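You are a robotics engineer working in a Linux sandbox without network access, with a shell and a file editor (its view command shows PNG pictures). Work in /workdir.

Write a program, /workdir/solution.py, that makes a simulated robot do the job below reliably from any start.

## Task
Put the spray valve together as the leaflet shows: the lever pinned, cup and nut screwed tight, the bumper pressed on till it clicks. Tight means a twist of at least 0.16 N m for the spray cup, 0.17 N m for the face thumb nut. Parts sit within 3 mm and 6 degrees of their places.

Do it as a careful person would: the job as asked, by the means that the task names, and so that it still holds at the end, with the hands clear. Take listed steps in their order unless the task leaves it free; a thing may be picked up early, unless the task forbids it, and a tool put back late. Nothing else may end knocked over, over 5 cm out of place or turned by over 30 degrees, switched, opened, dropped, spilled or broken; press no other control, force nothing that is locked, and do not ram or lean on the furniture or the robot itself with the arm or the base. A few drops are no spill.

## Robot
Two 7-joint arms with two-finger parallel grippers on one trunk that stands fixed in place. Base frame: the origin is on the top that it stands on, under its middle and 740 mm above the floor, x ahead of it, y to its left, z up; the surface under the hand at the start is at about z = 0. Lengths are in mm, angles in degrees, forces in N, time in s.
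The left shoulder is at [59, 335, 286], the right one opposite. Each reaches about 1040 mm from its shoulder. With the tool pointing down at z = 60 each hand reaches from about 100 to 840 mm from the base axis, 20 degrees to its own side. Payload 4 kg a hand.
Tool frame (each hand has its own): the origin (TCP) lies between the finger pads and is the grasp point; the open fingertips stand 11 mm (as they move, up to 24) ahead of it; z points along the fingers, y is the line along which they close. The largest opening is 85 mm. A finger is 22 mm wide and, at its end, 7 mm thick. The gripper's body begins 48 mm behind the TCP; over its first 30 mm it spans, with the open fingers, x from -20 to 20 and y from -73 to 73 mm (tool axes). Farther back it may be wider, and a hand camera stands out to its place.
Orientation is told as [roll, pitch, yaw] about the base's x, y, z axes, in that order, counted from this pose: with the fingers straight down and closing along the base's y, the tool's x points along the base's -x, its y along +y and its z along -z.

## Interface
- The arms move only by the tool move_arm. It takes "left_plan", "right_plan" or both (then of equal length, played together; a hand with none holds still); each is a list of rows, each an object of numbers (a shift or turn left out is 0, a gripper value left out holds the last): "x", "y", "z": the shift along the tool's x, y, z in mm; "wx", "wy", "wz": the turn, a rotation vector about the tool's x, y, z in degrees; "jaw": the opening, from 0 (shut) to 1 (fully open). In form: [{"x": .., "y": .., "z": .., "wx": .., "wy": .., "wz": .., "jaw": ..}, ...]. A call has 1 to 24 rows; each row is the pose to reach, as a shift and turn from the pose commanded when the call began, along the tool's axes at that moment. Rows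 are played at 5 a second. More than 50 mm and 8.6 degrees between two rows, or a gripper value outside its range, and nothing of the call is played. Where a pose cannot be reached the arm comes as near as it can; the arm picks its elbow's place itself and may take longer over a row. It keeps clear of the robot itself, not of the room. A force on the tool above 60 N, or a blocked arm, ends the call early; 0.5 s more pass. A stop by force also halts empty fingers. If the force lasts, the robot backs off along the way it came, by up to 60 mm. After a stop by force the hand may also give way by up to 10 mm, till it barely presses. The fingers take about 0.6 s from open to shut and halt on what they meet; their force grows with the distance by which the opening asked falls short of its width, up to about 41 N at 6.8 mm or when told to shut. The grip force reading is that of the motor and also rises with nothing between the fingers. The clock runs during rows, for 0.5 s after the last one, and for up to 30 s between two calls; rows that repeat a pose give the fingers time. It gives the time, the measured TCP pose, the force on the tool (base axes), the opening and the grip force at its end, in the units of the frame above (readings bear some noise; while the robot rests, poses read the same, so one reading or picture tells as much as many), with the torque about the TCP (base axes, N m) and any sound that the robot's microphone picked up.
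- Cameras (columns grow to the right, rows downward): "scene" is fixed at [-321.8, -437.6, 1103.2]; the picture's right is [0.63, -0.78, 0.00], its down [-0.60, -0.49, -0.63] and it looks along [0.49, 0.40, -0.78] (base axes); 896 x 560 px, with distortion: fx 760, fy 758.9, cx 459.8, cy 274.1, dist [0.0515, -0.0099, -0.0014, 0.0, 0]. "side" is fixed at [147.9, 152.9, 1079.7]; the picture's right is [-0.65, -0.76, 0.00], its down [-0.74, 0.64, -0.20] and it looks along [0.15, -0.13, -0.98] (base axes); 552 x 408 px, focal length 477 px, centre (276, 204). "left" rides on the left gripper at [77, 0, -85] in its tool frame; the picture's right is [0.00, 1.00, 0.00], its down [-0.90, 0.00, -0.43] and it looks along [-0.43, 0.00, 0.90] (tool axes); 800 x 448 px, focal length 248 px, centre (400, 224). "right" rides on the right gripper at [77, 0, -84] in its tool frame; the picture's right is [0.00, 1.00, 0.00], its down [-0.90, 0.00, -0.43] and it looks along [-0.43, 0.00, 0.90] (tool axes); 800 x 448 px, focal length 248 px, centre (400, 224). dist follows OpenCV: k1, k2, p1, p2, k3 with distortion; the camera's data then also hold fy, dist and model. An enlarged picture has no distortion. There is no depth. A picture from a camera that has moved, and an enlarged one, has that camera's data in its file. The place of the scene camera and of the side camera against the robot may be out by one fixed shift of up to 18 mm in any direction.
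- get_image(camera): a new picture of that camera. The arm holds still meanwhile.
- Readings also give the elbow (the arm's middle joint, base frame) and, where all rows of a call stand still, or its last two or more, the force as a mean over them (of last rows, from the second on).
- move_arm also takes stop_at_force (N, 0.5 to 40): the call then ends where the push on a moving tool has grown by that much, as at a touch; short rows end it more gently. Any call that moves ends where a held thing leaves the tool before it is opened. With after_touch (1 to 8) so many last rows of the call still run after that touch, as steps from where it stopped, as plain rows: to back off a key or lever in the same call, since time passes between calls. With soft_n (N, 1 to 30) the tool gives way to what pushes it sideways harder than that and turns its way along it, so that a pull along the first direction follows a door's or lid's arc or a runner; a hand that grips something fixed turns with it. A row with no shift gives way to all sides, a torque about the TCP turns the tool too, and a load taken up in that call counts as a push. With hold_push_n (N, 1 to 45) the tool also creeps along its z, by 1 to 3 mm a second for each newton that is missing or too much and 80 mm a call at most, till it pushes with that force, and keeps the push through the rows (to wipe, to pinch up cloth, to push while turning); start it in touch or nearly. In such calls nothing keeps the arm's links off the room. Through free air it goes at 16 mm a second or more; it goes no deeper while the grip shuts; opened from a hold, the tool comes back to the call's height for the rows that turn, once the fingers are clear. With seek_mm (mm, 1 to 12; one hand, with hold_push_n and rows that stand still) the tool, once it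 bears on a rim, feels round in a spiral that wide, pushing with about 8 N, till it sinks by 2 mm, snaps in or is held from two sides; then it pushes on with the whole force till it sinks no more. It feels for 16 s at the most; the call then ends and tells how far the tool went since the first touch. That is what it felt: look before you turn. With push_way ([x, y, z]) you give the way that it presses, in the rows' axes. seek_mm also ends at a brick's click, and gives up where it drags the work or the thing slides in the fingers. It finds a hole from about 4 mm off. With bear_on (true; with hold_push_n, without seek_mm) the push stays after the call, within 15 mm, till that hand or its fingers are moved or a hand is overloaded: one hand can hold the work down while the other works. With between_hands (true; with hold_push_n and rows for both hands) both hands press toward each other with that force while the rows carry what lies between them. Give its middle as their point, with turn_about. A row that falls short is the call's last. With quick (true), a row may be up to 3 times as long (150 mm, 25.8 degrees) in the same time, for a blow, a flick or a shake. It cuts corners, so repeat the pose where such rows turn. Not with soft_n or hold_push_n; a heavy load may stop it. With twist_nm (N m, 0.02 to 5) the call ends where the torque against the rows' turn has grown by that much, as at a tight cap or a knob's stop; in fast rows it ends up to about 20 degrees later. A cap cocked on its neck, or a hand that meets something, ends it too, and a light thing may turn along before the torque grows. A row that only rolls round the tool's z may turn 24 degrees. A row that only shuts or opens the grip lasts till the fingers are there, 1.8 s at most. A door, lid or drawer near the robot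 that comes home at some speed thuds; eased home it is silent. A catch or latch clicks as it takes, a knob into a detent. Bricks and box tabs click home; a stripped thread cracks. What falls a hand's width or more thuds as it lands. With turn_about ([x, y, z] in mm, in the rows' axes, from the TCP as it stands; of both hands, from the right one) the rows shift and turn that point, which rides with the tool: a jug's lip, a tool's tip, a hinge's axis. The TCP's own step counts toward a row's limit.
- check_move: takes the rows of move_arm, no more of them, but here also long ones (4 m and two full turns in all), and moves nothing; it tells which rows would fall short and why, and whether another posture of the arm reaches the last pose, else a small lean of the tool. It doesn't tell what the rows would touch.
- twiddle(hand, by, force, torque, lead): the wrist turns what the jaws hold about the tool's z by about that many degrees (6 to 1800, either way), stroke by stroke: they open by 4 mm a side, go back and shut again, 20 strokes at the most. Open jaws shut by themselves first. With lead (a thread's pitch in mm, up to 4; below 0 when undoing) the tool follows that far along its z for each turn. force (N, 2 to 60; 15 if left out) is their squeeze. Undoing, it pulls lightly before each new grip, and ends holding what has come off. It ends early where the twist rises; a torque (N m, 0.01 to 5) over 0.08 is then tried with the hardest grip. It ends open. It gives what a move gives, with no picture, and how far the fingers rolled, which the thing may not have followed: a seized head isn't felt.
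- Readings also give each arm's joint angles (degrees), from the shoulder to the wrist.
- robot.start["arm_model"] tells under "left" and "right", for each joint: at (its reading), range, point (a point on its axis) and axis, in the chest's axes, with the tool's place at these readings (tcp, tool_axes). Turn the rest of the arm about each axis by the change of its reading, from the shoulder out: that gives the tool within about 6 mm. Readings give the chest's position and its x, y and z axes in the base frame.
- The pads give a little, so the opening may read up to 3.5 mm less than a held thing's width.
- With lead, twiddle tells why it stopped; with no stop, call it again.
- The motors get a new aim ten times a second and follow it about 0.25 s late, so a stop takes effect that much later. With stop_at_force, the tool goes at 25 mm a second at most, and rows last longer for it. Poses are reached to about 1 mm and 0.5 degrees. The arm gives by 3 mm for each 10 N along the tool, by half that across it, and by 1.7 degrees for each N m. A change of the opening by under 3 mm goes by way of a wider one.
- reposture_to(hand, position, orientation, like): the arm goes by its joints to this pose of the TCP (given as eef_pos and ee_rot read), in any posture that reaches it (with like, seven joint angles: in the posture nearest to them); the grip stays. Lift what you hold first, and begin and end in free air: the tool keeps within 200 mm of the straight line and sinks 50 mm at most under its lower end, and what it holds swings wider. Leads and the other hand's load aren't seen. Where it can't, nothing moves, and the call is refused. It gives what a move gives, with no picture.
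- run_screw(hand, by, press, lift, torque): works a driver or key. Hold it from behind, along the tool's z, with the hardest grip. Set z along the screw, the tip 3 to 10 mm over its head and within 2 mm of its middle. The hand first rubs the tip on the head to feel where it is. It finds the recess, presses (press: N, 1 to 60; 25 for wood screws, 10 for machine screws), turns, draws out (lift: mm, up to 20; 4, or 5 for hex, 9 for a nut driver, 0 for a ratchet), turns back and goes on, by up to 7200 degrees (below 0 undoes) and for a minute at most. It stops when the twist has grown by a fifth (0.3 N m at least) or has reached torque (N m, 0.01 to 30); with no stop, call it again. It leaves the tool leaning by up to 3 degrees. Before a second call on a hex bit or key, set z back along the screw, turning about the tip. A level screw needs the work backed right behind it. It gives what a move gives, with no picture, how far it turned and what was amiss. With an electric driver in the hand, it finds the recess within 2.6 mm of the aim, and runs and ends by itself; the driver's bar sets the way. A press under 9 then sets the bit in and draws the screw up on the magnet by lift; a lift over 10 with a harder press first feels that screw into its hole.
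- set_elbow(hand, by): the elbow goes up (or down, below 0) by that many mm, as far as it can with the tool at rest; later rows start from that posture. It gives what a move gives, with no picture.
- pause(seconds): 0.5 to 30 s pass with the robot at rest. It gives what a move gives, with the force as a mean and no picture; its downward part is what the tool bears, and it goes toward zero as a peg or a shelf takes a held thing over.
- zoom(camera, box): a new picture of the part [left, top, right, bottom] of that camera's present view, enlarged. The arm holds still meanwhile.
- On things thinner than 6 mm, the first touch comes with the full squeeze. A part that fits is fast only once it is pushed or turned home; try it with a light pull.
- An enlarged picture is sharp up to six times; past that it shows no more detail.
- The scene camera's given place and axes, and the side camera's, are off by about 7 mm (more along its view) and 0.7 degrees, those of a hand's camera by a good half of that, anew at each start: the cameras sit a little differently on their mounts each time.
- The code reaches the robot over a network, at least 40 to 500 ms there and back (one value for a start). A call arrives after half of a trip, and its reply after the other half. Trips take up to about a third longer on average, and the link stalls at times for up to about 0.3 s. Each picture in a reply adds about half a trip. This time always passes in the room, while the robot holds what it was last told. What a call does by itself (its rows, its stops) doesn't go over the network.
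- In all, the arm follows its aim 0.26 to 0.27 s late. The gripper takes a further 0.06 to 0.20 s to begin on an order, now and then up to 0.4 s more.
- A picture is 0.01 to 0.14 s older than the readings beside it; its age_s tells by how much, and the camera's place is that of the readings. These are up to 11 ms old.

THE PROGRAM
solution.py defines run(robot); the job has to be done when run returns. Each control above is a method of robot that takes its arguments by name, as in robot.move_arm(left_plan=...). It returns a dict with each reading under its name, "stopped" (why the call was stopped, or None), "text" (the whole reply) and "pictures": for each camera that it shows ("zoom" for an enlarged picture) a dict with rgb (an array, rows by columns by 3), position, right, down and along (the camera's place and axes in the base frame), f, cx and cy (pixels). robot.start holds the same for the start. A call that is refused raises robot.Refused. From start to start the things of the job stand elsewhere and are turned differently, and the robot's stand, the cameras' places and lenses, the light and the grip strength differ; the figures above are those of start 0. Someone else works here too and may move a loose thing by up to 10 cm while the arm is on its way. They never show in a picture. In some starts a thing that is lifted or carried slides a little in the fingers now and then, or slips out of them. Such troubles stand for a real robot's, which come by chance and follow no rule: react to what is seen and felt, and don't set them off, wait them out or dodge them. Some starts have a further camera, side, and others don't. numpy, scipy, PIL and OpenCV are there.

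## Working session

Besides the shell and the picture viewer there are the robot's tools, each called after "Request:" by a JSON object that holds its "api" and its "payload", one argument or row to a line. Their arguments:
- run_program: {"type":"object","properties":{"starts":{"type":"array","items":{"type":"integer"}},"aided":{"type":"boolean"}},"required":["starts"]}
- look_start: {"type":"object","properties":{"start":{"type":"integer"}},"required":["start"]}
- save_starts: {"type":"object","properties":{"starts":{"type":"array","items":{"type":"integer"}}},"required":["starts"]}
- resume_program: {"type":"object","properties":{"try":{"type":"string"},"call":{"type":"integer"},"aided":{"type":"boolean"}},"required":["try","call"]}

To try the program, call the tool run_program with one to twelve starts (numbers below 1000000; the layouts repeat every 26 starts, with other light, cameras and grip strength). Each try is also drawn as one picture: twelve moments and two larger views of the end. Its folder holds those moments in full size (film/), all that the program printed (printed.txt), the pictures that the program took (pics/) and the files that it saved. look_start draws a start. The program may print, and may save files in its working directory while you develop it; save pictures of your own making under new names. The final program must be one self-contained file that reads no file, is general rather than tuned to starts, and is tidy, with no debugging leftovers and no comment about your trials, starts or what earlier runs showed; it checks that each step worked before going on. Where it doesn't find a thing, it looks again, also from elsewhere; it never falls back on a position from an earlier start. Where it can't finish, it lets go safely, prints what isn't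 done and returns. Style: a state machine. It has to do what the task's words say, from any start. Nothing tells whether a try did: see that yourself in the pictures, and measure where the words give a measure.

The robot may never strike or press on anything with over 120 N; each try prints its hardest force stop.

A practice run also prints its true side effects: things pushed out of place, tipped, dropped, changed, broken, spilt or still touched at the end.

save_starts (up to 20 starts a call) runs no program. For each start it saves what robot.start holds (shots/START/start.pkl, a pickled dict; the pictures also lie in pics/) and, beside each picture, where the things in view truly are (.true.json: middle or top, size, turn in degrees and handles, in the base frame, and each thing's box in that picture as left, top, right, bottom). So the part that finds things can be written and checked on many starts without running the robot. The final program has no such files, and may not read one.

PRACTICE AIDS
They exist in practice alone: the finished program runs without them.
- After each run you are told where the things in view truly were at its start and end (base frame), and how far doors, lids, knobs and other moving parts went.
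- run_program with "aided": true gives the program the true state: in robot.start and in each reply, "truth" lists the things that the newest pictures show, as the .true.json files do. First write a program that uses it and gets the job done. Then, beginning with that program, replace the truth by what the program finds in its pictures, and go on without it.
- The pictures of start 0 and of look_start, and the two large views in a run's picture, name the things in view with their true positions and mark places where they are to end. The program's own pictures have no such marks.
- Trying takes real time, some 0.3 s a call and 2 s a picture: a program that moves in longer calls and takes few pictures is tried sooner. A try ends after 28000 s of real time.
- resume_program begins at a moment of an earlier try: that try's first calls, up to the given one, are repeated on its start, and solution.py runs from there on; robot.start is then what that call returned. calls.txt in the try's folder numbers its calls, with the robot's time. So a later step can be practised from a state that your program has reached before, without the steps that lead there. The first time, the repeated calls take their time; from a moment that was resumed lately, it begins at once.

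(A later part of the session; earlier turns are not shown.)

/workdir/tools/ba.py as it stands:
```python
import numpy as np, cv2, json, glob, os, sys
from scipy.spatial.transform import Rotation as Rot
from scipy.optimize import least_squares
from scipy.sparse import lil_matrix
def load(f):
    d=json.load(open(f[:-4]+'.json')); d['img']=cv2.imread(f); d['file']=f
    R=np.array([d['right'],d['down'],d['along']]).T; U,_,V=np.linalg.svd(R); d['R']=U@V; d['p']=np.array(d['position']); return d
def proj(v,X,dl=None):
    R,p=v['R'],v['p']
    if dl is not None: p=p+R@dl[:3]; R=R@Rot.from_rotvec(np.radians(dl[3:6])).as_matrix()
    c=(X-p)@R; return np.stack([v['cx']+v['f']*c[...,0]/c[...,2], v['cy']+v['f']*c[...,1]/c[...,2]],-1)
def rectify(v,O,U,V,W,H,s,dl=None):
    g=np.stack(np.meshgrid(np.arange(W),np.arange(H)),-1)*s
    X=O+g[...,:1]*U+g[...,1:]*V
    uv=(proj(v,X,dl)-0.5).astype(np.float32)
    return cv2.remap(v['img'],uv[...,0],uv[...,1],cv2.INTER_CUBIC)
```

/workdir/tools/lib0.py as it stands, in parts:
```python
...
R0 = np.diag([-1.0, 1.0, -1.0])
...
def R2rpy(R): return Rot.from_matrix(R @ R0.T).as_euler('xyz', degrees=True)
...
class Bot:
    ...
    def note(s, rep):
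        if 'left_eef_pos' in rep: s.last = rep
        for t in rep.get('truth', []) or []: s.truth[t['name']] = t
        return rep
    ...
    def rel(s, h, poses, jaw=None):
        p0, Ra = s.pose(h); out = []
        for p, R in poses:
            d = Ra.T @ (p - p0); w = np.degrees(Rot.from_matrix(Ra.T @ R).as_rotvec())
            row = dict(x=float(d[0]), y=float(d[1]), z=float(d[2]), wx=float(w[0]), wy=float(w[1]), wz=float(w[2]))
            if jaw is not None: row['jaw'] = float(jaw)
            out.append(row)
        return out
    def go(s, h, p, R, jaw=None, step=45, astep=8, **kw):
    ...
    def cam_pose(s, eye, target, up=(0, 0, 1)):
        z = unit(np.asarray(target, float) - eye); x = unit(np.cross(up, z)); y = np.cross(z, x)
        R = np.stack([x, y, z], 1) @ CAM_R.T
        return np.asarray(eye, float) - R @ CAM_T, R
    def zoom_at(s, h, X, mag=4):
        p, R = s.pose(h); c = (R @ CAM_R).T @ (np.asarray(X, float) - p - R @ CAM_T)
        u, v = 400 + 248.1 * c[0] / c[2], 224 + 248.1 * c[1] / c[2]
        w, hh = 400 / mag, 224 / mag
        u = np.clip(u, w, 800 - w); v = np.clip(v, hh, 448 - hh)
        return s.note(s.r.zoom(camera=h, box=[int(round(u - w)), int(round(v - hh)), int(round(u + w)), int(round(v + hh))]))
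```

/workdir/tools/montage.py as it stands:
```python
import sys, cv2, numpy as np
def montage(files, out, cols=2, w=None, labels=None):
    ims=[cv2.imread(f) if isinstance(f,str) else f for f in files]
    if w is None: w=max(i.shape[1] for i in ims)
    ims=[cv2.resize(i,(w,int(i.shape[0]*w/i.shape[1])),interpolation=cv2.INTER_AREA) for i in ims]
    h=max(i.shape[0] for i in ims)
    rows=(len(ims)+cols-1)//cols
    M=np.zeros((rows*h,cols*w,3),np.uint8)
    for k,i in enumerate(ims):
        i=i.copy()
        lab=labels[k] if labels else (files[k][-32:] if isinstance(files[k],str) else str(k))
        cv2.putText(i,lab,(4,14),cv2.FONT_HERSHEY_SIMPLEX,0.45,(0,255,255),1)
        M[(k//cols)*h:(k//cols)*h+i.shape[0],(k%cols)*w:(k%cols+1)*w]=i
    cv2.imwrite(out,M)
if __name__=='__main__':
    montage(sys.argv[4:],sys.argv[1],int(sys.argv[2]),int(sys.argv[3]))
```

```bash
cd /workdir; for d in $(ls -d runs/* | tail -2); do grep REL $d/printed.txt; done; d=$(ls -d runs/*start0 | tail -1); python3 tools/montage.py tmp/m.png 2 800 $(ls $d/pics/*left.png | tail -6)
```

```text
REL left [ 76.8   0.2 -84.8] [ 0.001 -0.005  0.014] 85.3
REL right [ 75.9   0.  -84.2] [-0.002  0.007  0.023] 85.4
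REL left [ 76.8    0.23 -84.8 ] [ 0.014 -0.026  0.079] 85.3
REL left [ 76.91   0.08 -84.57] [ 0.009 -0.08   0.033] 59.0
REL left [ 76.72   0.03 -84.71] [-0.019  0.014  0.054] 42.3
REL left [ 76.72   0.03 -84.6 ] [ 0.014 -0.004  0.093] 25.3
REL left [ 77.12   0.06 -84.64] [ 0.022 -0.026  0.093] 12.2
REL left [ 76.45   0.06 -84.63] [-0.007  0.013  0.024] 0.2
REL right [ 75.9  -0.2 -84.4] [0.006 0.011 0.017] 85.4
REL right [ 77.3    0.78 -84.1 ] [ 0.007 -0.06   0.072] 59.9
REL right [ 76.3   -0.01 -84.21] [-0.013 -0.044  0.068] 42.1
REL right [ 75.98  -0.46 -84.32] [0.01  0.002 0.035] 25.4
REL right [ 77.38  -0.04 -84.3 ] [ 0.025 -0.04   0.052] 13.4
REL right [ 76.    -0.11 -84.6 ] [0.047 0.016 0.049] 0.0
REL left [ 76.7   0.1 -84.7] [-0.03   0.059  0.047] 85.1
REL right [ 77.25   0.7  -84.13] [0.032 0.066 0.053] 85.4
REL left [ 76.8  -0.1 -84.7] [0.009 0.075 0.029] 85.1
REL left [ 76.7    0.01 -84.7 ] [-0.004 -0.019  0.06 ] 59.3
REL left [ 77.16   0.19 -84.71] [-0.019  0.05   0.071] 42.6
REL left [ 76.87  -0.06 -84.75] [-0.028  0.101  0.016] 25.1
REL left [ 76.71  -0.17 -84.87] [-0.028 -0.049  0.021] 12.6
REL left [ 77.2    0.33 -84.53] [-0.035 -0.018  0.093] 0.0
REL right [ 76.85   0.8  -84.63] [0.063 0.048 0.029] 85.4
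REL right [ 77.4   -0.31 -84.63] [0.06  0.003 0.081] 59.9
REL right [ 77.1    0.53 -84.6 ] [-0.038  0.016  0.095] 42.0
REL right [ 77.01   0.24 -84.2 ] [-0.004  0.086  0.122] 25.3
REL right [ 76.65  -0.58 -84.17] [ 0.101 -0.116 -0.014] 13.4
REL right [ 77.1    0.58 -84.5 ] [-0.012  0.016  0.09 ] 0.0
```

View /workdir/tmp/m.png

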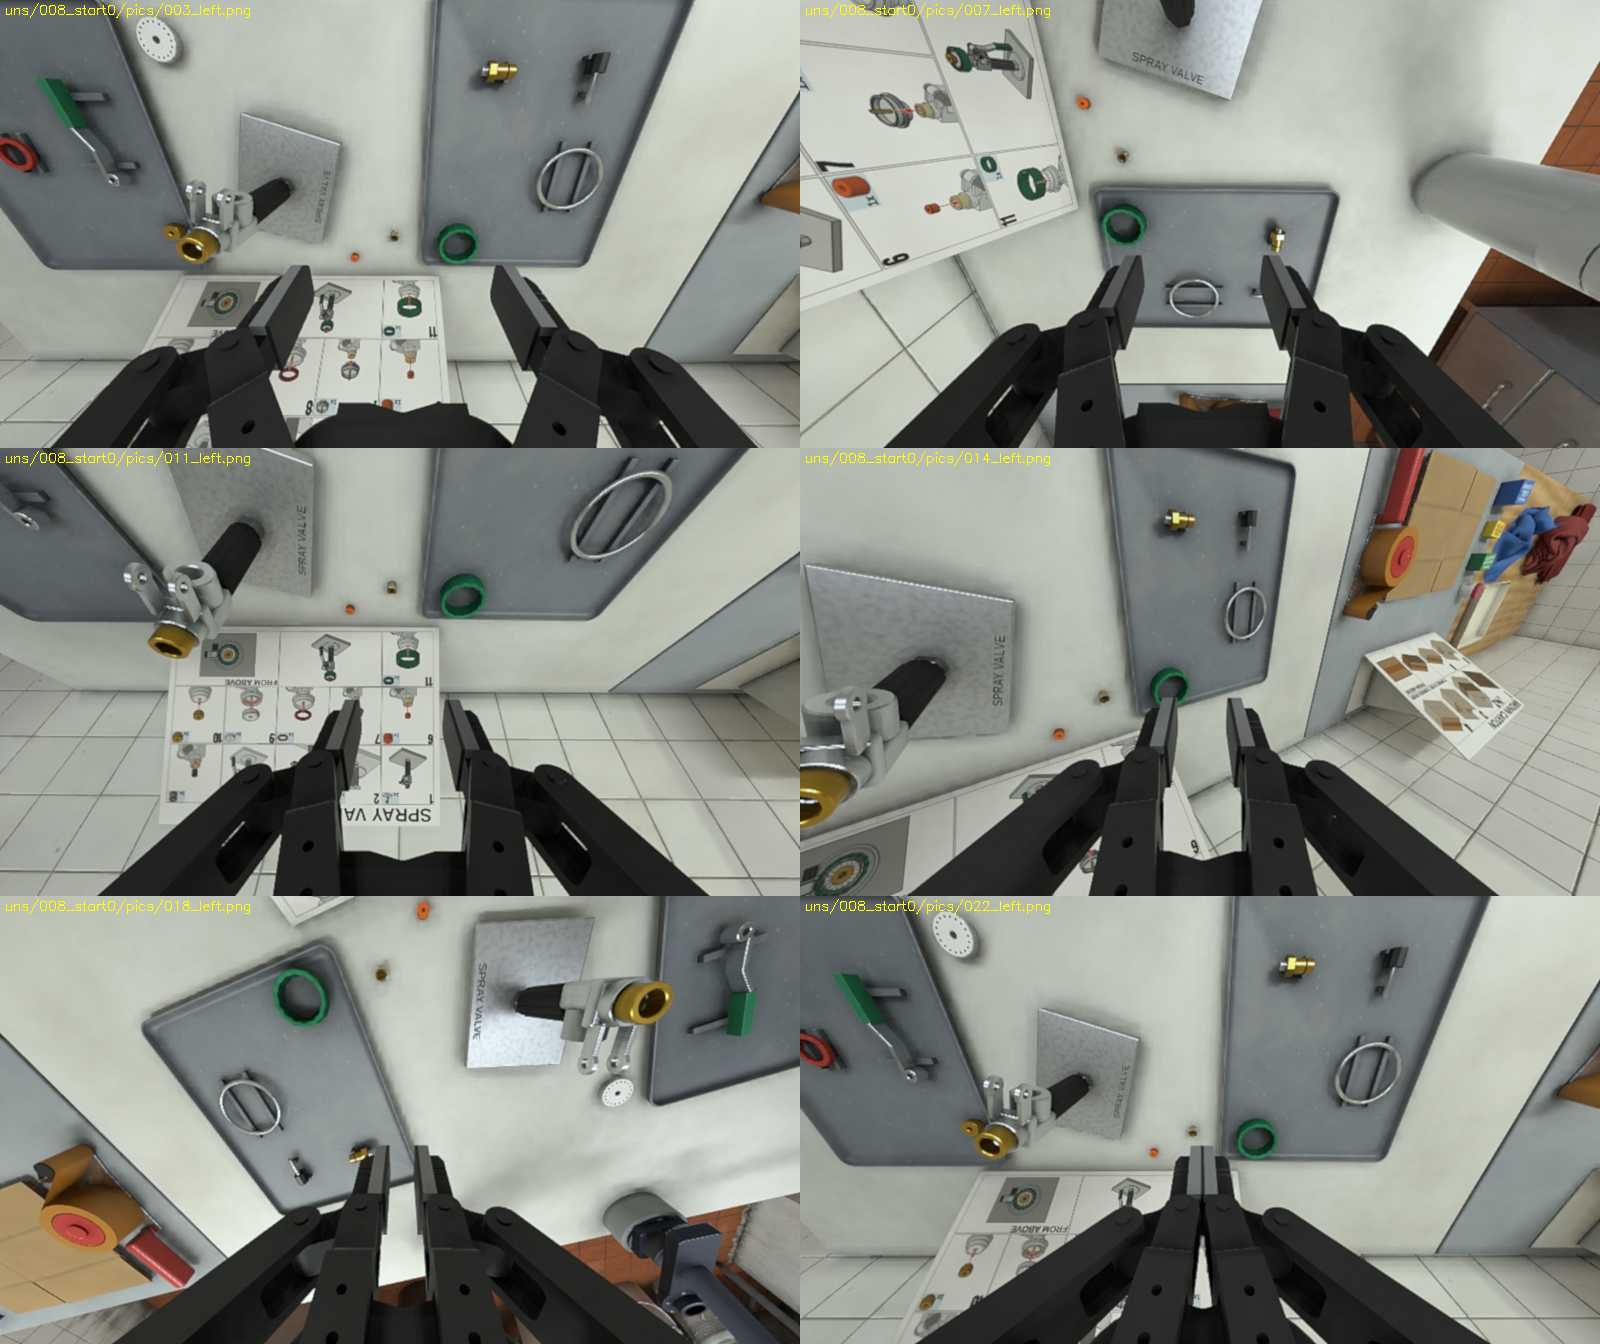

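```bash
cd /workdir; cat > tools/geo.py <<'EOF'
import sys; sys.path.insert(0,'/workdir/tools')
from ba import *
from montage import montage
np.set_printoptions(suppress=True,linewidth=200,precision=3)
HE0={'left':np.array([-0.33,1.55,2.1,-0.04,-0.30,0.0]),'right':np.array([2.64,-5.3,-2.0,0.04,0.02,0.16])}
def cal(f,dl):
    v=load(f); v['p']=v['p']+v['R']@dl[:3]; v['R']=v['R']@Rot.from_rotvec(np.radians(dl[3:6])).as_matrix(); return v
def Rz(a): return Rot.from_euler('z', a, degrees=True).as_matrix()
def ray(v,uv):
    d=v['R']@np.array([(uv[0]-v['cx'])/v['f'],(uv[1]-v['cy'])/v['f'],1]); return d/np.linalg.norm(d)
def tri(obs):
    A=np.zeros((3,3));b=np.zeros(3)
    for v,uv in obs:
        d=ray(v,uv); M=np.eye(3)-np.outer(d,d); A+=M; b+=M@v['p']
    return np.linalg.solve(A,b)
def circ(c,ax,r,n=90):
    ax=np.array(ax,float); ax/=np.linalg.norm(ax); a=np.cross(ax,[0.3,0.5,0.81]); a/=np.linalg.norm(a); b=np.cross(ax,a)
    t=np.linspace(0,2*np.pi,n); return np.array(c)+r*(np.cos(t)[:,None]*a+np.sin(t)[:,None]*b)
def draw(v,curves,col=(0,0,255),img=None,dots=True):
    im=v['img'].copy() if img is None else img
    for c in curves:
        uv=proj(v,np.asarray(c,float))-0.5
        if dots and len(uv)>20:
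            for p in uv[::2]: cv2.circle(im,tuple((p*16).astype(int).tolist()),10,col,-1,cv2.LINE_AA,4)
        else: cv2.polylines(im,[(uv*16).astype(np.int32)],False,col,1,cv2.LINE_AA,4)
    return im
def ortho(v,O,U,V,u0,u1,v0,v1,s=0.1,grid=5):
    "view rectified onto a plane, with a mm grid"
    O,U,V=[np.array(a,float) for a in (O,U,V)]
    im=rectify(v,O+U*u0+V*v1,U,-V,int((u1-u0)/s),int((v1-v0)/s),s)
    for u in np.arange(np.ceil(u0/grid)*grid,u1,grid):
        for w in np.arange(np.ceil(v0/grid)*grid,v1,grid):
            cv2.drawMarker(im,(int(round((u-u0)/s)),int(round((v1-w)/s))),(0,0,255),cv2.MARKER_CROSS,5)
        if u%(2*grid)==0: cv2.putText(im,'%g'%u,(int((u-u0)/s)-8,im.shape[0]-4),0,0.4,(255,0,0),1)
    for w in np.arange(np.ceil(v0/grid)*grid,v1,grid):
        if w%(2*grid)==0: cv2.putText(im,'%g'%w,(2,int((v1-w)/s)+4),0,0.4,(255,0,0),1)
    return im
EOF
cat > tmp/t.py <<'EOF'
import sys; sys.path.insert(0,'tools')
from geo import *
P='runs/004_start0/pics/'
V={n:cal(P+'%03d_zoom.png'%n,HE0['left']) for n in (4,5,9,10,13,14,19,20,23,24,29,30,33,34,39,43,48,53)}
k=896/800
def m(x,y,col,row): return ((x-800*col)*k,(y-448*row)*k)
top=tri([(V[5],m(1194,266,1,0)),(V[13],m(401,816,0,1)),(V[23],m(1208,812,1,1)),(V[33],m(428,1262,0,2)),(V[43],m(433,1680,0,3))])
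print(top)
e1=tri([(V[13],m(519,652,0,1)),(V[33],m(328,1110,0,2)),(V[43],m(245,1506,0,3))])
bore=tri([(V[13],m(438,532,0,1)),(V[23],m(1209,523,1,1)),(V[33],m(336,995,0,2))])
R=Rz(163); O=np.array([top[0],top[1],0])
print(R.T@(e1-O),R.T@(bore-O))
ims=[ortho(V[43],O+R@[0,-13,0],R[:,0],R[:,2],-25,65,105,185),ortho(V[33],O+R@[0,-13,0],R[:,0],R[:,2],-25,65,105,185),
     ortho(V[23],O+R@[33,0,0],R[:,1],R[:,2],-45,45,105,185),ortho(V[4],O+R@[0,0,160],R[:,0],R[:,1],-25,65,-40,40)]
montage(ims,'tmp/m.png',2)
EOF
python3 tmp/t.py
```

```text
[426.288 150.85  188.208]
[ 38.077 -10.675 163.172] [ 28.3    -1.486 133.652]
```

View /workdir/tmp/m.png

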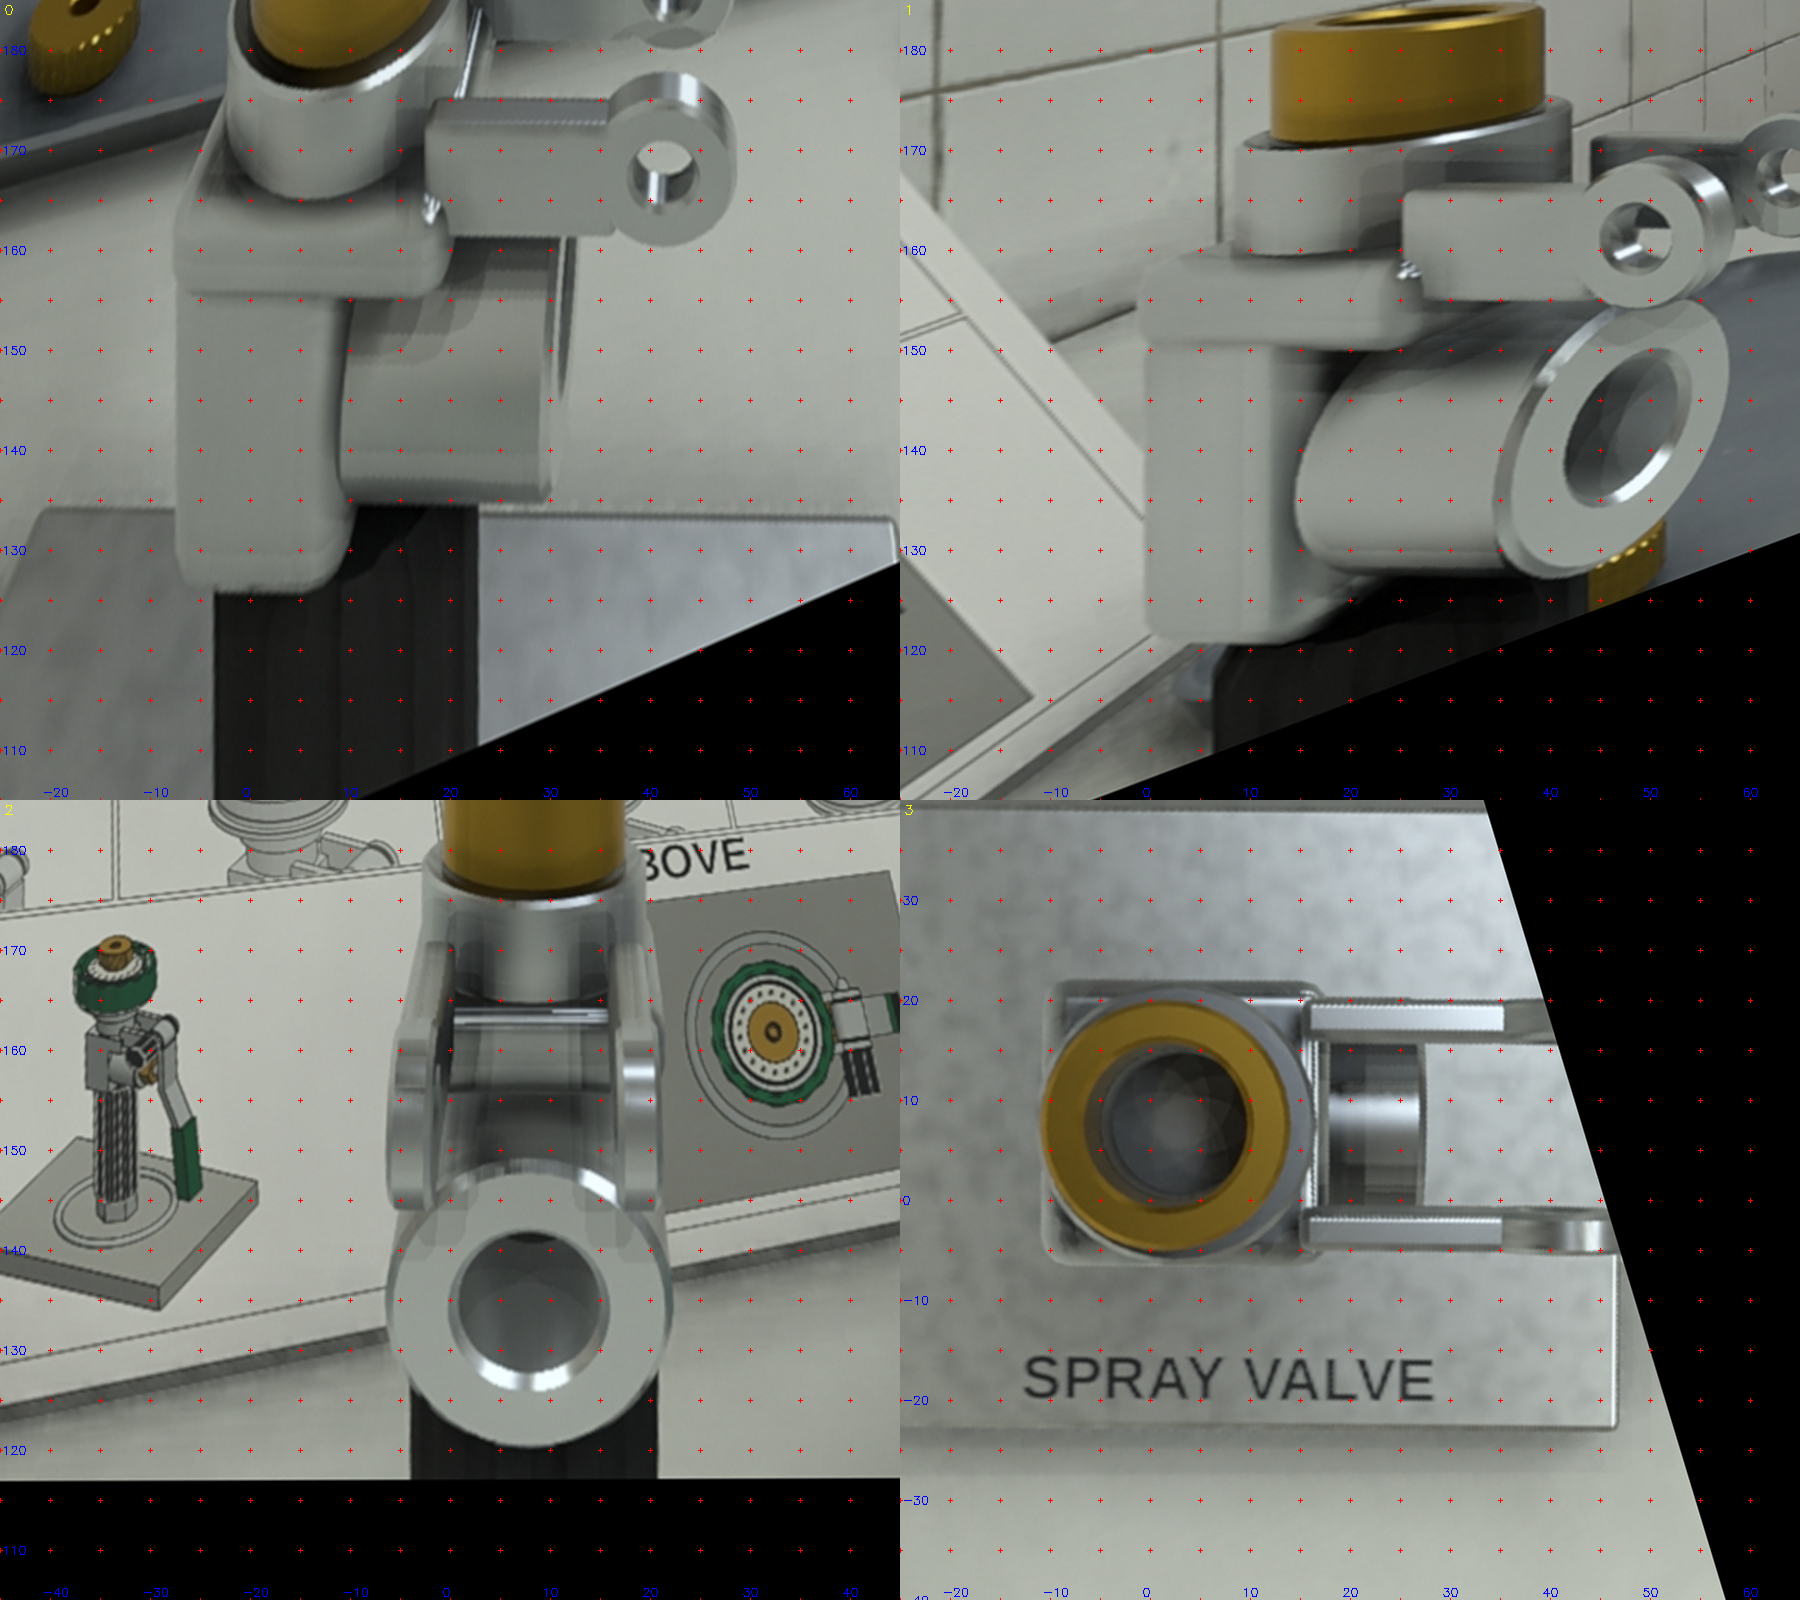

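```bash
cd /workdir; python3 -c "
import cv2; print(cv2.imread('runs/004_start0/pics/005_zoom.png').shape)"; cat runs/004_start0/pics/005_zoom.json; sed -i 's#^k=896/800#k=1#' tmp/t.py; python3 tmp/t.py
```

```text
(448, 800, 3)
{"position": [408.2, 146.5, 316.1], "right": [-0.0001, 1.0, 0.0002], "down": [0.9025, 0.0, 0.4307], "along": [0.4307, 0.0002, -0.9025], "f": 1481.9, "cx": 409.0, "cy": 842.2, "age_s": 0.036}[420.83  144.233 179.251]
[ 36.979 -10.72  157.296] [ 24.901   0.179 130.939]
```

View /workdir/tmp/m.png

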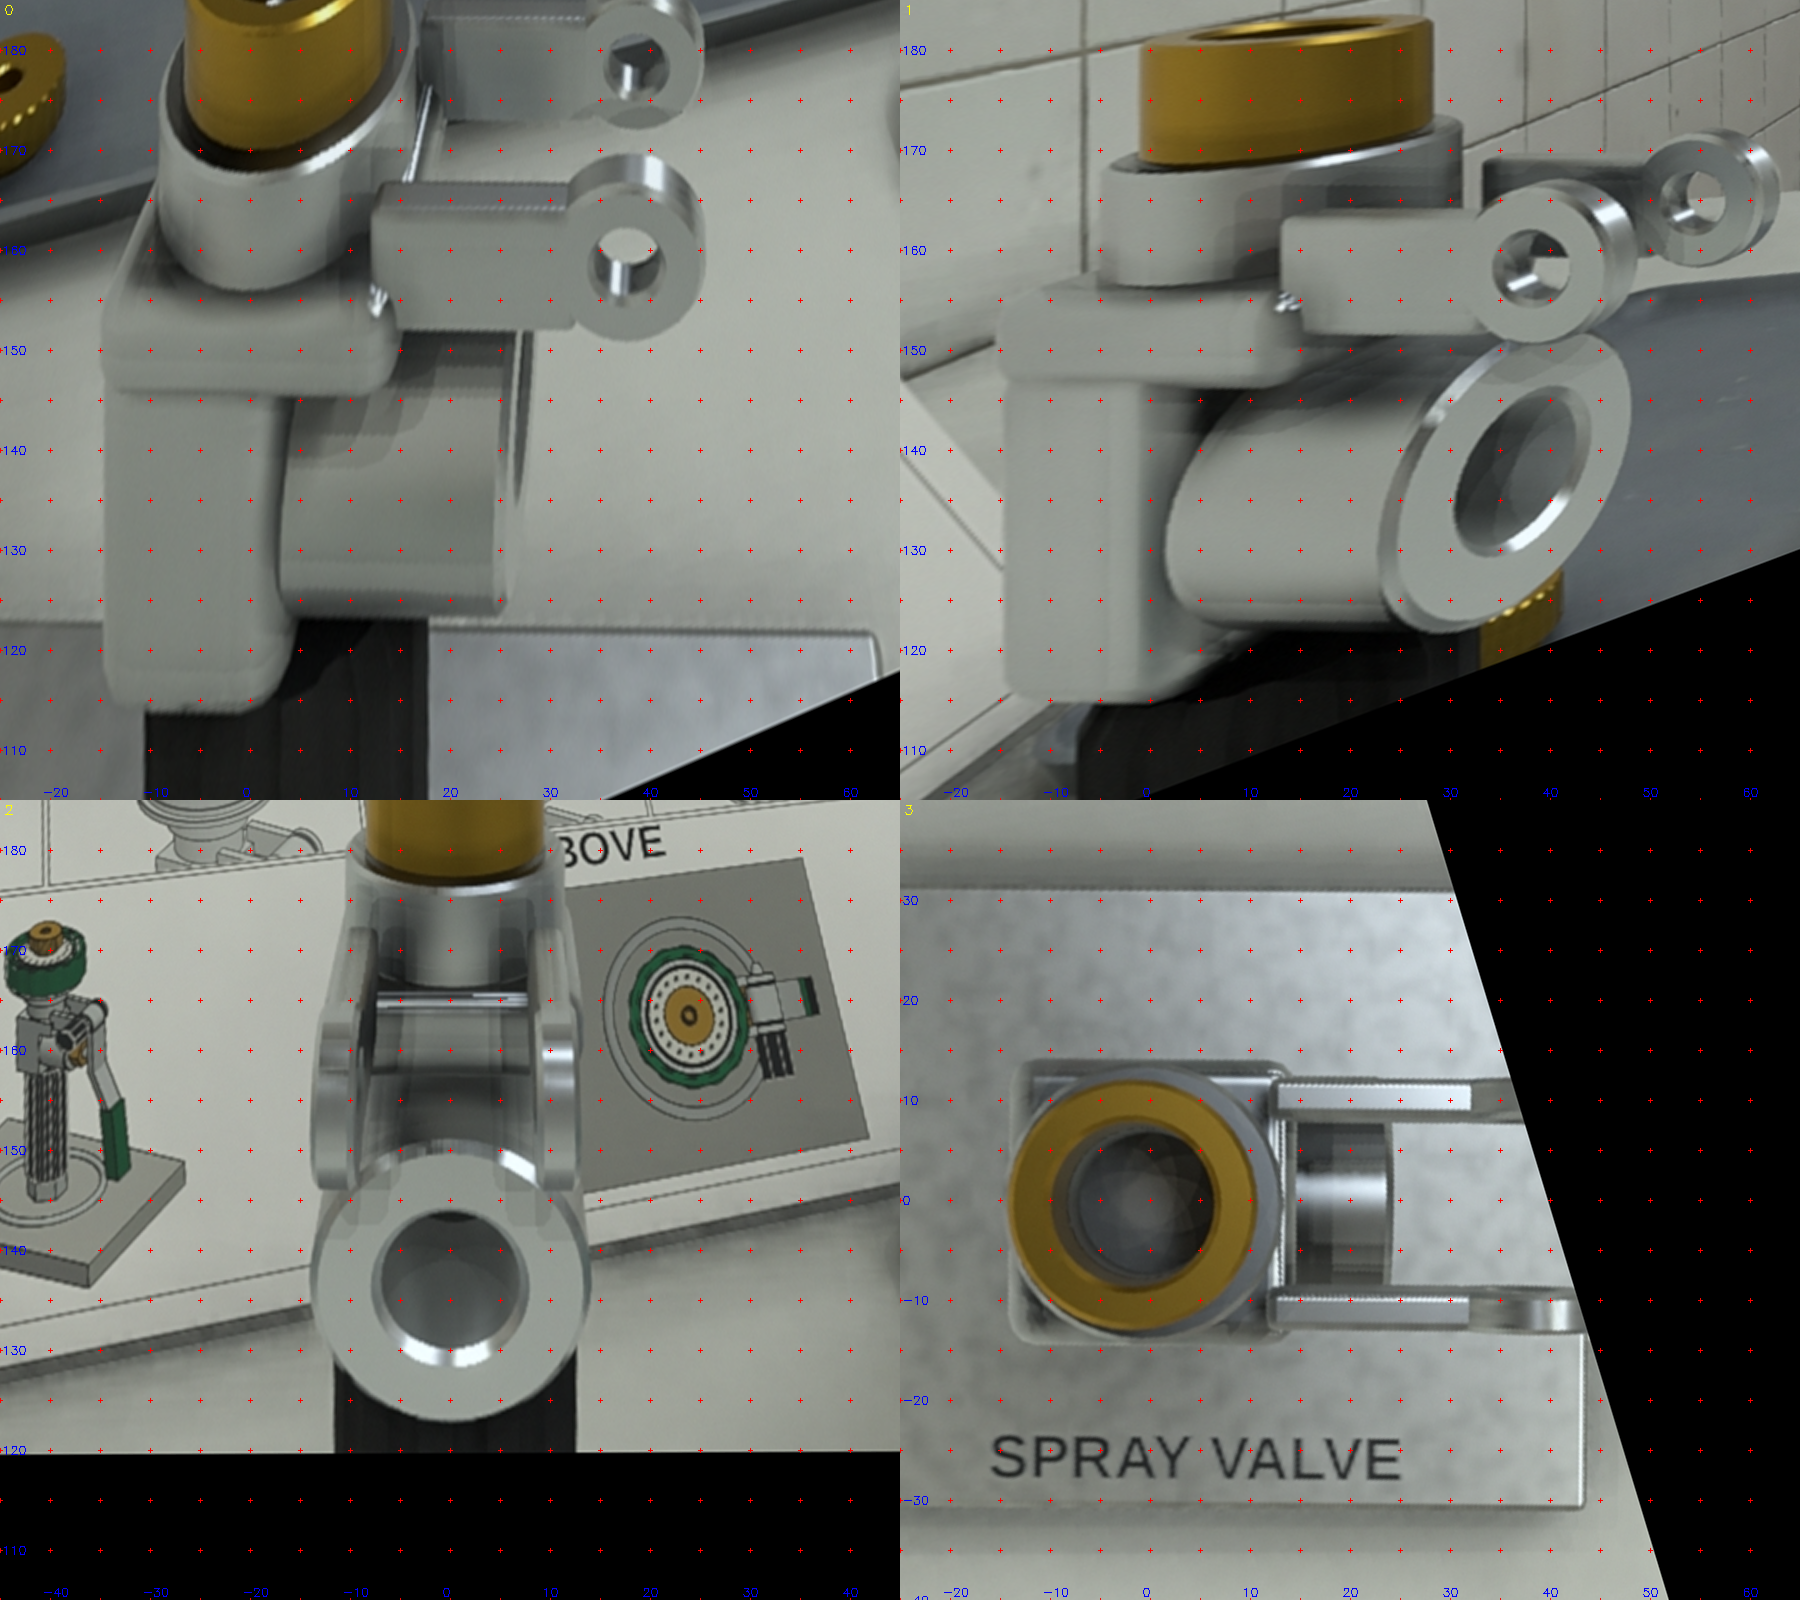

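```bash
cd /workdir; cat > tmp/e.py <<'EOF'
import json
def run(robot):
    np.set_printoptions(suppress=True,linewidth=200)
    b = Bot(robot)
    P=np.array([350,130,300.])
    b.go('right', np.array([350.,-330,350]), R0)
    p,R=b.cam_pose(np.array([350,-300,400.]),P+[0,0,100])
    t=time.time()
    r=b.note(robot.reposture_to(hand='right',position=p.tolist(),orientation=R2rpy(R).tolist())); print(time.time()-t, r['text'])
    out=[]
    for yaw,jaw in ((0,1),(90,1),(90,0.35),(90,0),(180,0),(135,0)):
        b.go('left',P,Rz(yaw)@R0,jaw=jaw); b.note(robot.pause(seconds=0.5))
        pl=robot.get_image(camera='left')['pictures']['left']
        b.zoom_at('right',P+[0,0,100],1.6)
        b.zoom_at('right',P+[0,0,30],3)
    for p,R in ((np.array([174,292,30.]),Rz(90)@R0),(np.array([-5,287,30.]),Rz(90)@R0),(np.array([108,220,30.]),Rz(90)@R0)):
        for h in ('left','right'):
            t=time.time()
            r=robot.check_move(**{h+'_plan':b.rel(h,[(p+[0,0,300],R),(p,R)])}); print(time.time()-t, h,p,r.keys(), r['text'])
    for box in ([150,170,330,360],[270,350,450,520]): robot.zoom(camera='scene',box=box)
EOF
cat tools/lib0.py tmp/e.py > solution.py
```

```text
(no output)
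```

Request:
{"api": "run_program", "payload": {
  "starts": [0],
  "aided": true
}}

```text
start 0: the program ran to its end; ended at 34 s after 40 calls; force stops 0; side effects: none; picture: runs/009_start0/film.png
truly, at the start (base frame, mm): spray valve body middle [421.0, 144.0, 90.0], turned 163.0 degrees; hold-open ring middle [414.0, 519.0, 15.0], turned -91.0 degrees; valve cartridge middle [291.0, 403.0, 19.0], turned -1.0 degrees; squeeze lever middle [358.0, -79.0, 20.0], turned -90.0 degrees; pivot pin middle [299.0, 510.0, 18.0], turned -91.0 degrees; mesh strainer middle [502.0, 287.0, 7.0], turned 71.0 degrees; flow restrictor middle [541.0, 225.0, 5.0], turned 80.0 degrees; face gasket middle [380.0, -190.0, 15.0], turned -90.0 degrees; spray face middle [261.0, 35.0, 6.0], turned -53.0 degrees; spray cup middle [274.0, -230.0, 27.0], turned -7.0 degrees; face thumb nut middle [490.0, -33.0, 12.0], turned -107.0 degrees; rubber bumper middle [510.0, 381.0, 15.0], turned -46.0 degrees; spray valve leaflet middle [672.0, 149.0, 133.0], turned -90.0 degrees; grey parts tray middle [390.0, -135.0, 7.0], turned -90.0 degrees; grey parts tray middle [383.0, 459.0, 9.0], turned -91.0 degrees
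truly, at the end (base frame, mm): spray valve body middle [421.0, 144.0, 90.0], turned 163.0 degrees; hold-open ring middle [414.0, 519.0, 15.0], turned -91.0 degrees; valve cartridge middle [291.0, 403.0, 19.0], turned -1.0 degrees; squeeze lever middle [358.0, -79.0, 20.0], turned -90.0 degrees; pivot pin middle [299.0, 510.0, 18.0], turned -91.0 degrees; mesh strainer middle [502.0, 287.0, 7.0], turned 71.0 degrees; flow restrictor middle [541.0, 225.0, 5.0], turned 80.0 degrees; face gasket middle [380.0, -190.0, 15.0], turned -90.0 degrees; spray face middle [261.0, 35.0, 6.0], turned -53.0 degrees; spray cup middle [274.0, -230.0, 27.0], turned -7.0 degrees; face thumb nut middle [490.0, -33.0, 12.0], turned -107.0 degrees; rubber bumper middle [510.0, 381.0, 15.0], turned -46.0 degrees; spray valve leaflet middle [672.0, 149.0, 133.0], turned -90.0 degrees; grey parts tray middle [390.0, -135.0, 7.0], turned -90.0 degrees; grey parts tray middle [383.0, 459.0, 9.0], turned -91.0 degrees
0.2] F [1.1, -0.2, -0.4] w 29.2 0.0 t 21.9 q [6.4, 9.3, -32.6, 99.4, 5.3, 72.7, 49.5]
go left [350. 130. 300.] err [ 0.4 -0.1 -0.4] [ 0.  -0.1  0.2] F [0.5, -0.3, 0.0] w 0.1 28.8 t 24.5 q [6.5, 9.3, -32.6, 99.4, 5.3, 72.7, 49.5]
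go left [350. 130. 300.] err [-0.5  1.   0. ] [-0.2  0.1 -0.3] F [0.4, 0.1, 0.3] w 0.1 29.3 t 28.8 q [15.3, 8.1, -21.6, 99.8, 2.9, 72.7, -37.3]
go left [350. 130. 300.] err [-0.4 -0.5 -0.2] [ 0.49 -0.07 -0.1 ] F [0.1, 0.3, -0.2] w 0.1 28.6 t 31.9 q [12.1, 8.8, -26.4, 99.4, 4.5, 73.0, 5.5]
0.42403340339660645 left [174. 292.  30.] dict_keys(['stopped', 'text', 'left hand would fall short', 'truth', 'pictures']) left hand would fall short: row 2 (row 2: joint 4 at its end (1 is at the shoulder); short by 157.0 mm and 0.0 degrees; no clear posture reaches the last pose from here; it does with the tool turned by [-21.0, 21.0, 0.0] degrees about the base axes)
0.5883996486663818 right [174. 292.  30.] dict_keys(['stopped', 'text', 'right hand would fall short', 'truth', 'pictures']) right hand would fall short: row 1, 2 (row 1: the arm would meet the other arm; short by 109.0 mm and 14.0 degrees; no clear posture reaches the last pose from here; it does with the tool turned by [0.0, 15.0, 0.0] degrees about the base axes)
0.43638038635253906 left [ -5. 287.  30.] dict_keys(['stopped', 'text', 'left hand would fall short', 'truth', 'pictures']) left hand would fall short: row 2 (row 2: the arm would meet the robot's body; short by 269.0 mm and 0.0 degrees; no clear posture reaches the last pose from here)
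0.596947193145752 right [ -5. 287.  30.] dict_keys(['stopped', 'text', 'right hand would fall short', 'truth', 'pictures']) right hand would fall short: row 1, 2 (row 1: the arm would meet the other arm; short by 38.0 mm and 4.0 degrees; no clear posture reaches the last pose from here)
0.3974781036376953 left [108. 220.  30.] dict_keys(['stopped', 'text', 'left hand would fall short', 'truth', 'pictures']) left hand would fall short: row 2 (row 2: joint 4 at its end (1 is at the shoulder); short by 153.0 mm and 0.0 degrees; no clear posture reaches the last pose from here; it does with the tool turned by [21.0, 21.0, 0.0] degrees about the base axes)
0.41259121894836426 right [108. 220.  30.] dict_keys(['stopped', 'text', 'right hand would fall short', 'truth', 'pictures']) right hand would fall short: row 1 (row 1: the arm would meet the robot's body; short by 10.0 mm and 1.0 degrees; another posture of the arm reaches the last pose)
```

```bash
cd /workdir; d=$(ls -d runs/* | tail -1); cat $d/printed.txt | cut -c1-600; ls $d/pics/*.png | xargs -n1 basename | tr '\n' ' '
```

```text
go right [ 350. -330.  350.] err [-0.5 -3.   0.8] [ 0.1 -0.1  0. ] F [0.0, -0.7, 0.4] w 85.4 0.0 t 2.8 q [-73.0, 30.9, -109.8, 99.9, 28.9, 91.2, 141.1]
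4.739110231399536 time_s: 13.4
left_eef_pos: [487.6, 239.5, 310.6]
left_ee_rot: [0.0, 0.0, 0.1]
left_contact_force: [0.1, 0.5, 0.3]
left_torque: [0.0, -0.02, -0.02]
left_gripper_width: 85.3
left_grasp_force: 0.0
left_joint angles: [-15.3, 22.7, -40.2, 83.1, 14.7, 79.5, 154.5]
left_elbow: [210.4, 375.2, 675.9]
right_eef_pos: [350.7, -190.4, 433.2]
right_ee_rot: [0.4, -64.6, 89.7]
right_contact_force: [-0.3, 0.3, -0.4]
right_torque: [0.01, -0.01, -0.03]
right_gripper_width: 85.4
right_grasp_force: 0.0
right_joint angles: [-49.3, 7.0, -26.0, 109.9, -54.0, 96.7, -57.1]
right_elbow: [86.1, -369.7, 702.9]
chest position: [-0.1, -0.1, 285.7]
chest axes: [[1.0, 0.0, 0.0], [0.0, 1.0, 0.0], [0.0, 0.0, 1.0]]
go left [350. 130. 300.] err [-0.7  0.6  0.9] [ 0.1 -0.1  0. ] F [0.6, 0.4, 0.6] w 85.3 0.1 t 15.0 q [-4.6, 11.1, -46.5, 99.2, 8.6, 73.3, 136.1]
go left [350. 130. 300.] err [-0.3 -0.7  0. ] [-0.1  0.1 -0.1] F [-0.1, -0.3, -0.4] w 85.3 0.0 t 19.2 q [6.4, 9.3, -32.7, 99.3, 5.1, 72.9, 49.9]
go left [350. 130. 300.] err [ 0.4 -0.1 -0.4] [ 0.  -0.1  0.2] F [1.1, -0.2, -0.4] w 29.2 0.0 t 21.9 q [6.4, 9.3, -32.6, 99.4, 5.3, 72.7, 49.5]
go left [350. 130. 300.] err [ 0.4 -0.1 -0.4] [ 0.  -0.1  0.2] F [0.5, -0.3, 0.0] w 0.1 28.8 t 24.5 q [6.5, 9.3, -32.6, 99.4, 5.3, 72.7, 49.5]
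go left [350. 130. 300.] err [-0.5  1.   0. ] [-0.2  0.1 -0.3] F [0.4, 0.1, 0.3] w 0.1 29.3 t 28.8 q [15.3, 8.1, -21.6, 99.8, 2.9, 72.7, -37.3]
go left [350. 130. 300.] err [-0.4 -0.5 -0.2] [ 0.49 -0.07 -0.1 ] F [0.1, 0.3, -0.2] w 0.1 28.6 t 31.9 q [12.1, 8.8, -26.4, 99.4, 4.5, 73.0, 5.5]
0.42403340339660645 left [174. 292.  30.] dict_keys(['stopped', 'text', 'left hand would fall short', 'truth', 'pictures']) left hand would fall short: row 2 (row 2: joint 4 at its end (1 is at the shoulder); short by 157.0 mm and 0.0 degrees; no clear posture reaches the last pose from here; it does with the tool turned by [-21.0, 21.0, 0.0] degrees about the base axes)
0.5883996486663818 right [174. 292.  30.] dict_keys(['stopped', 'text', 'right hand would fall short', 'truth', 'pictures']) right hand would fall short: row 1, 2 (row 1: the arm would meet the other arm; short by 109.0 mm and 14.0 degrees; no clear posture reaches the last pose from here; it does with the tool turned by [0.0, 15.0, 0.0] degrees about the base axes)
0.43638038635253906 left [ -5. 287.  30.] dict_keys(['stopped', 'text', 'left hand would fall short', 'truth', 'pictures']) left hand would fall short: row 2 (row 2: the arm would meet the robot's body; short by 269.0 mm and 0.0 degrees; no clear posture reaches the last pose from here)
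0.596947193145752 right [ -5. 287.  30.] dict_keys(['stopped', 'text', 'right hand would fall short', 'truth', 'pictures']) right hand would fall short: row 1, 2 (row 1: the arm would meet the other arm; short by 38.0 mm and 4.0 degrees; no clear posture reaches the last pose from here)
0.3974781036376953 left [108. 220.  30.] dict_keys(['stopped', 'text', 'left hand would fall short', 'truth', 'pictures']) left hand would fall short: row 2 (row 2: joint 4 at its end (1 is at the shoulder); short by 153.0 mm and 0.0 degrees; no clear posture reaches the last pose from here; it does with the tool turned by [21.0, 21.0, 0.0] degrees about the base axes)
0.41259121894836426 right [108. 220.  30.] dict_keys(['stopped', 'text', 'right hand would fall short', 'truth', 'pictures']) right hand would fall short: row 1 (row 1: the arm would meet the robot's body; short by 10.0 mm and 1.0 degrees; another posture of the arm reaches the last pose)
000_left.png 000_right.png 000_scene.png 000_side.png 006_left.png 007_zoom.png 008_zoom.png 012_left.png 013_zoom.png 014_zoom.png 017_left.png 018_zoom.png 019_zoom.png 023_left.png 024_zoom.png 025_zoom.png 029_left.png 030_zoom.png 031_zoom.png 034_left.png 035_zoom.png 036_zoom.png 043_zoom.png 044_zoom.png 
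```

```bash
cd /workdir; cat > tmp/t.py <<'EOF'
import sys; sys.path.insert(0,'tools')
from geo import *
P='runs/009_start0/pics/'
CAM_T = np.array([76.8, 0, -84.6]); CAM_A = np.radians(25.5)
CAM_R = np.array([[0, 1, 0], [-np.cos(CAM_A), 0, -np.sin(CAM_A)], [-np.sin(CAM_A), 0, np.cos(CAM_A)]]).T
ims=[]
for a,b,ax in ((6,7,0),(12,13,1),(23,24,1),(29,30,0)):
    l=load(P+'%03d_left.png'%a); R=l['R']@CAM_R.T; p=l['p']-R@CAM_T
    v=cal(P+'%03d_zoom.png'%b,HE0['right'])
    ims.append(ortho(v,p,R[:,ax],-R[:,2],-150,150,-40,260,s=0.4,grid=10))
ims+= [cv2.imread(P+'043_zoom.png'),cv2.imread(P+'044_zoom.png')]
montage(ims,'tmp/m.png',2,750)
EOF
python3 tmp/t.py
```

```text
(no output)
```

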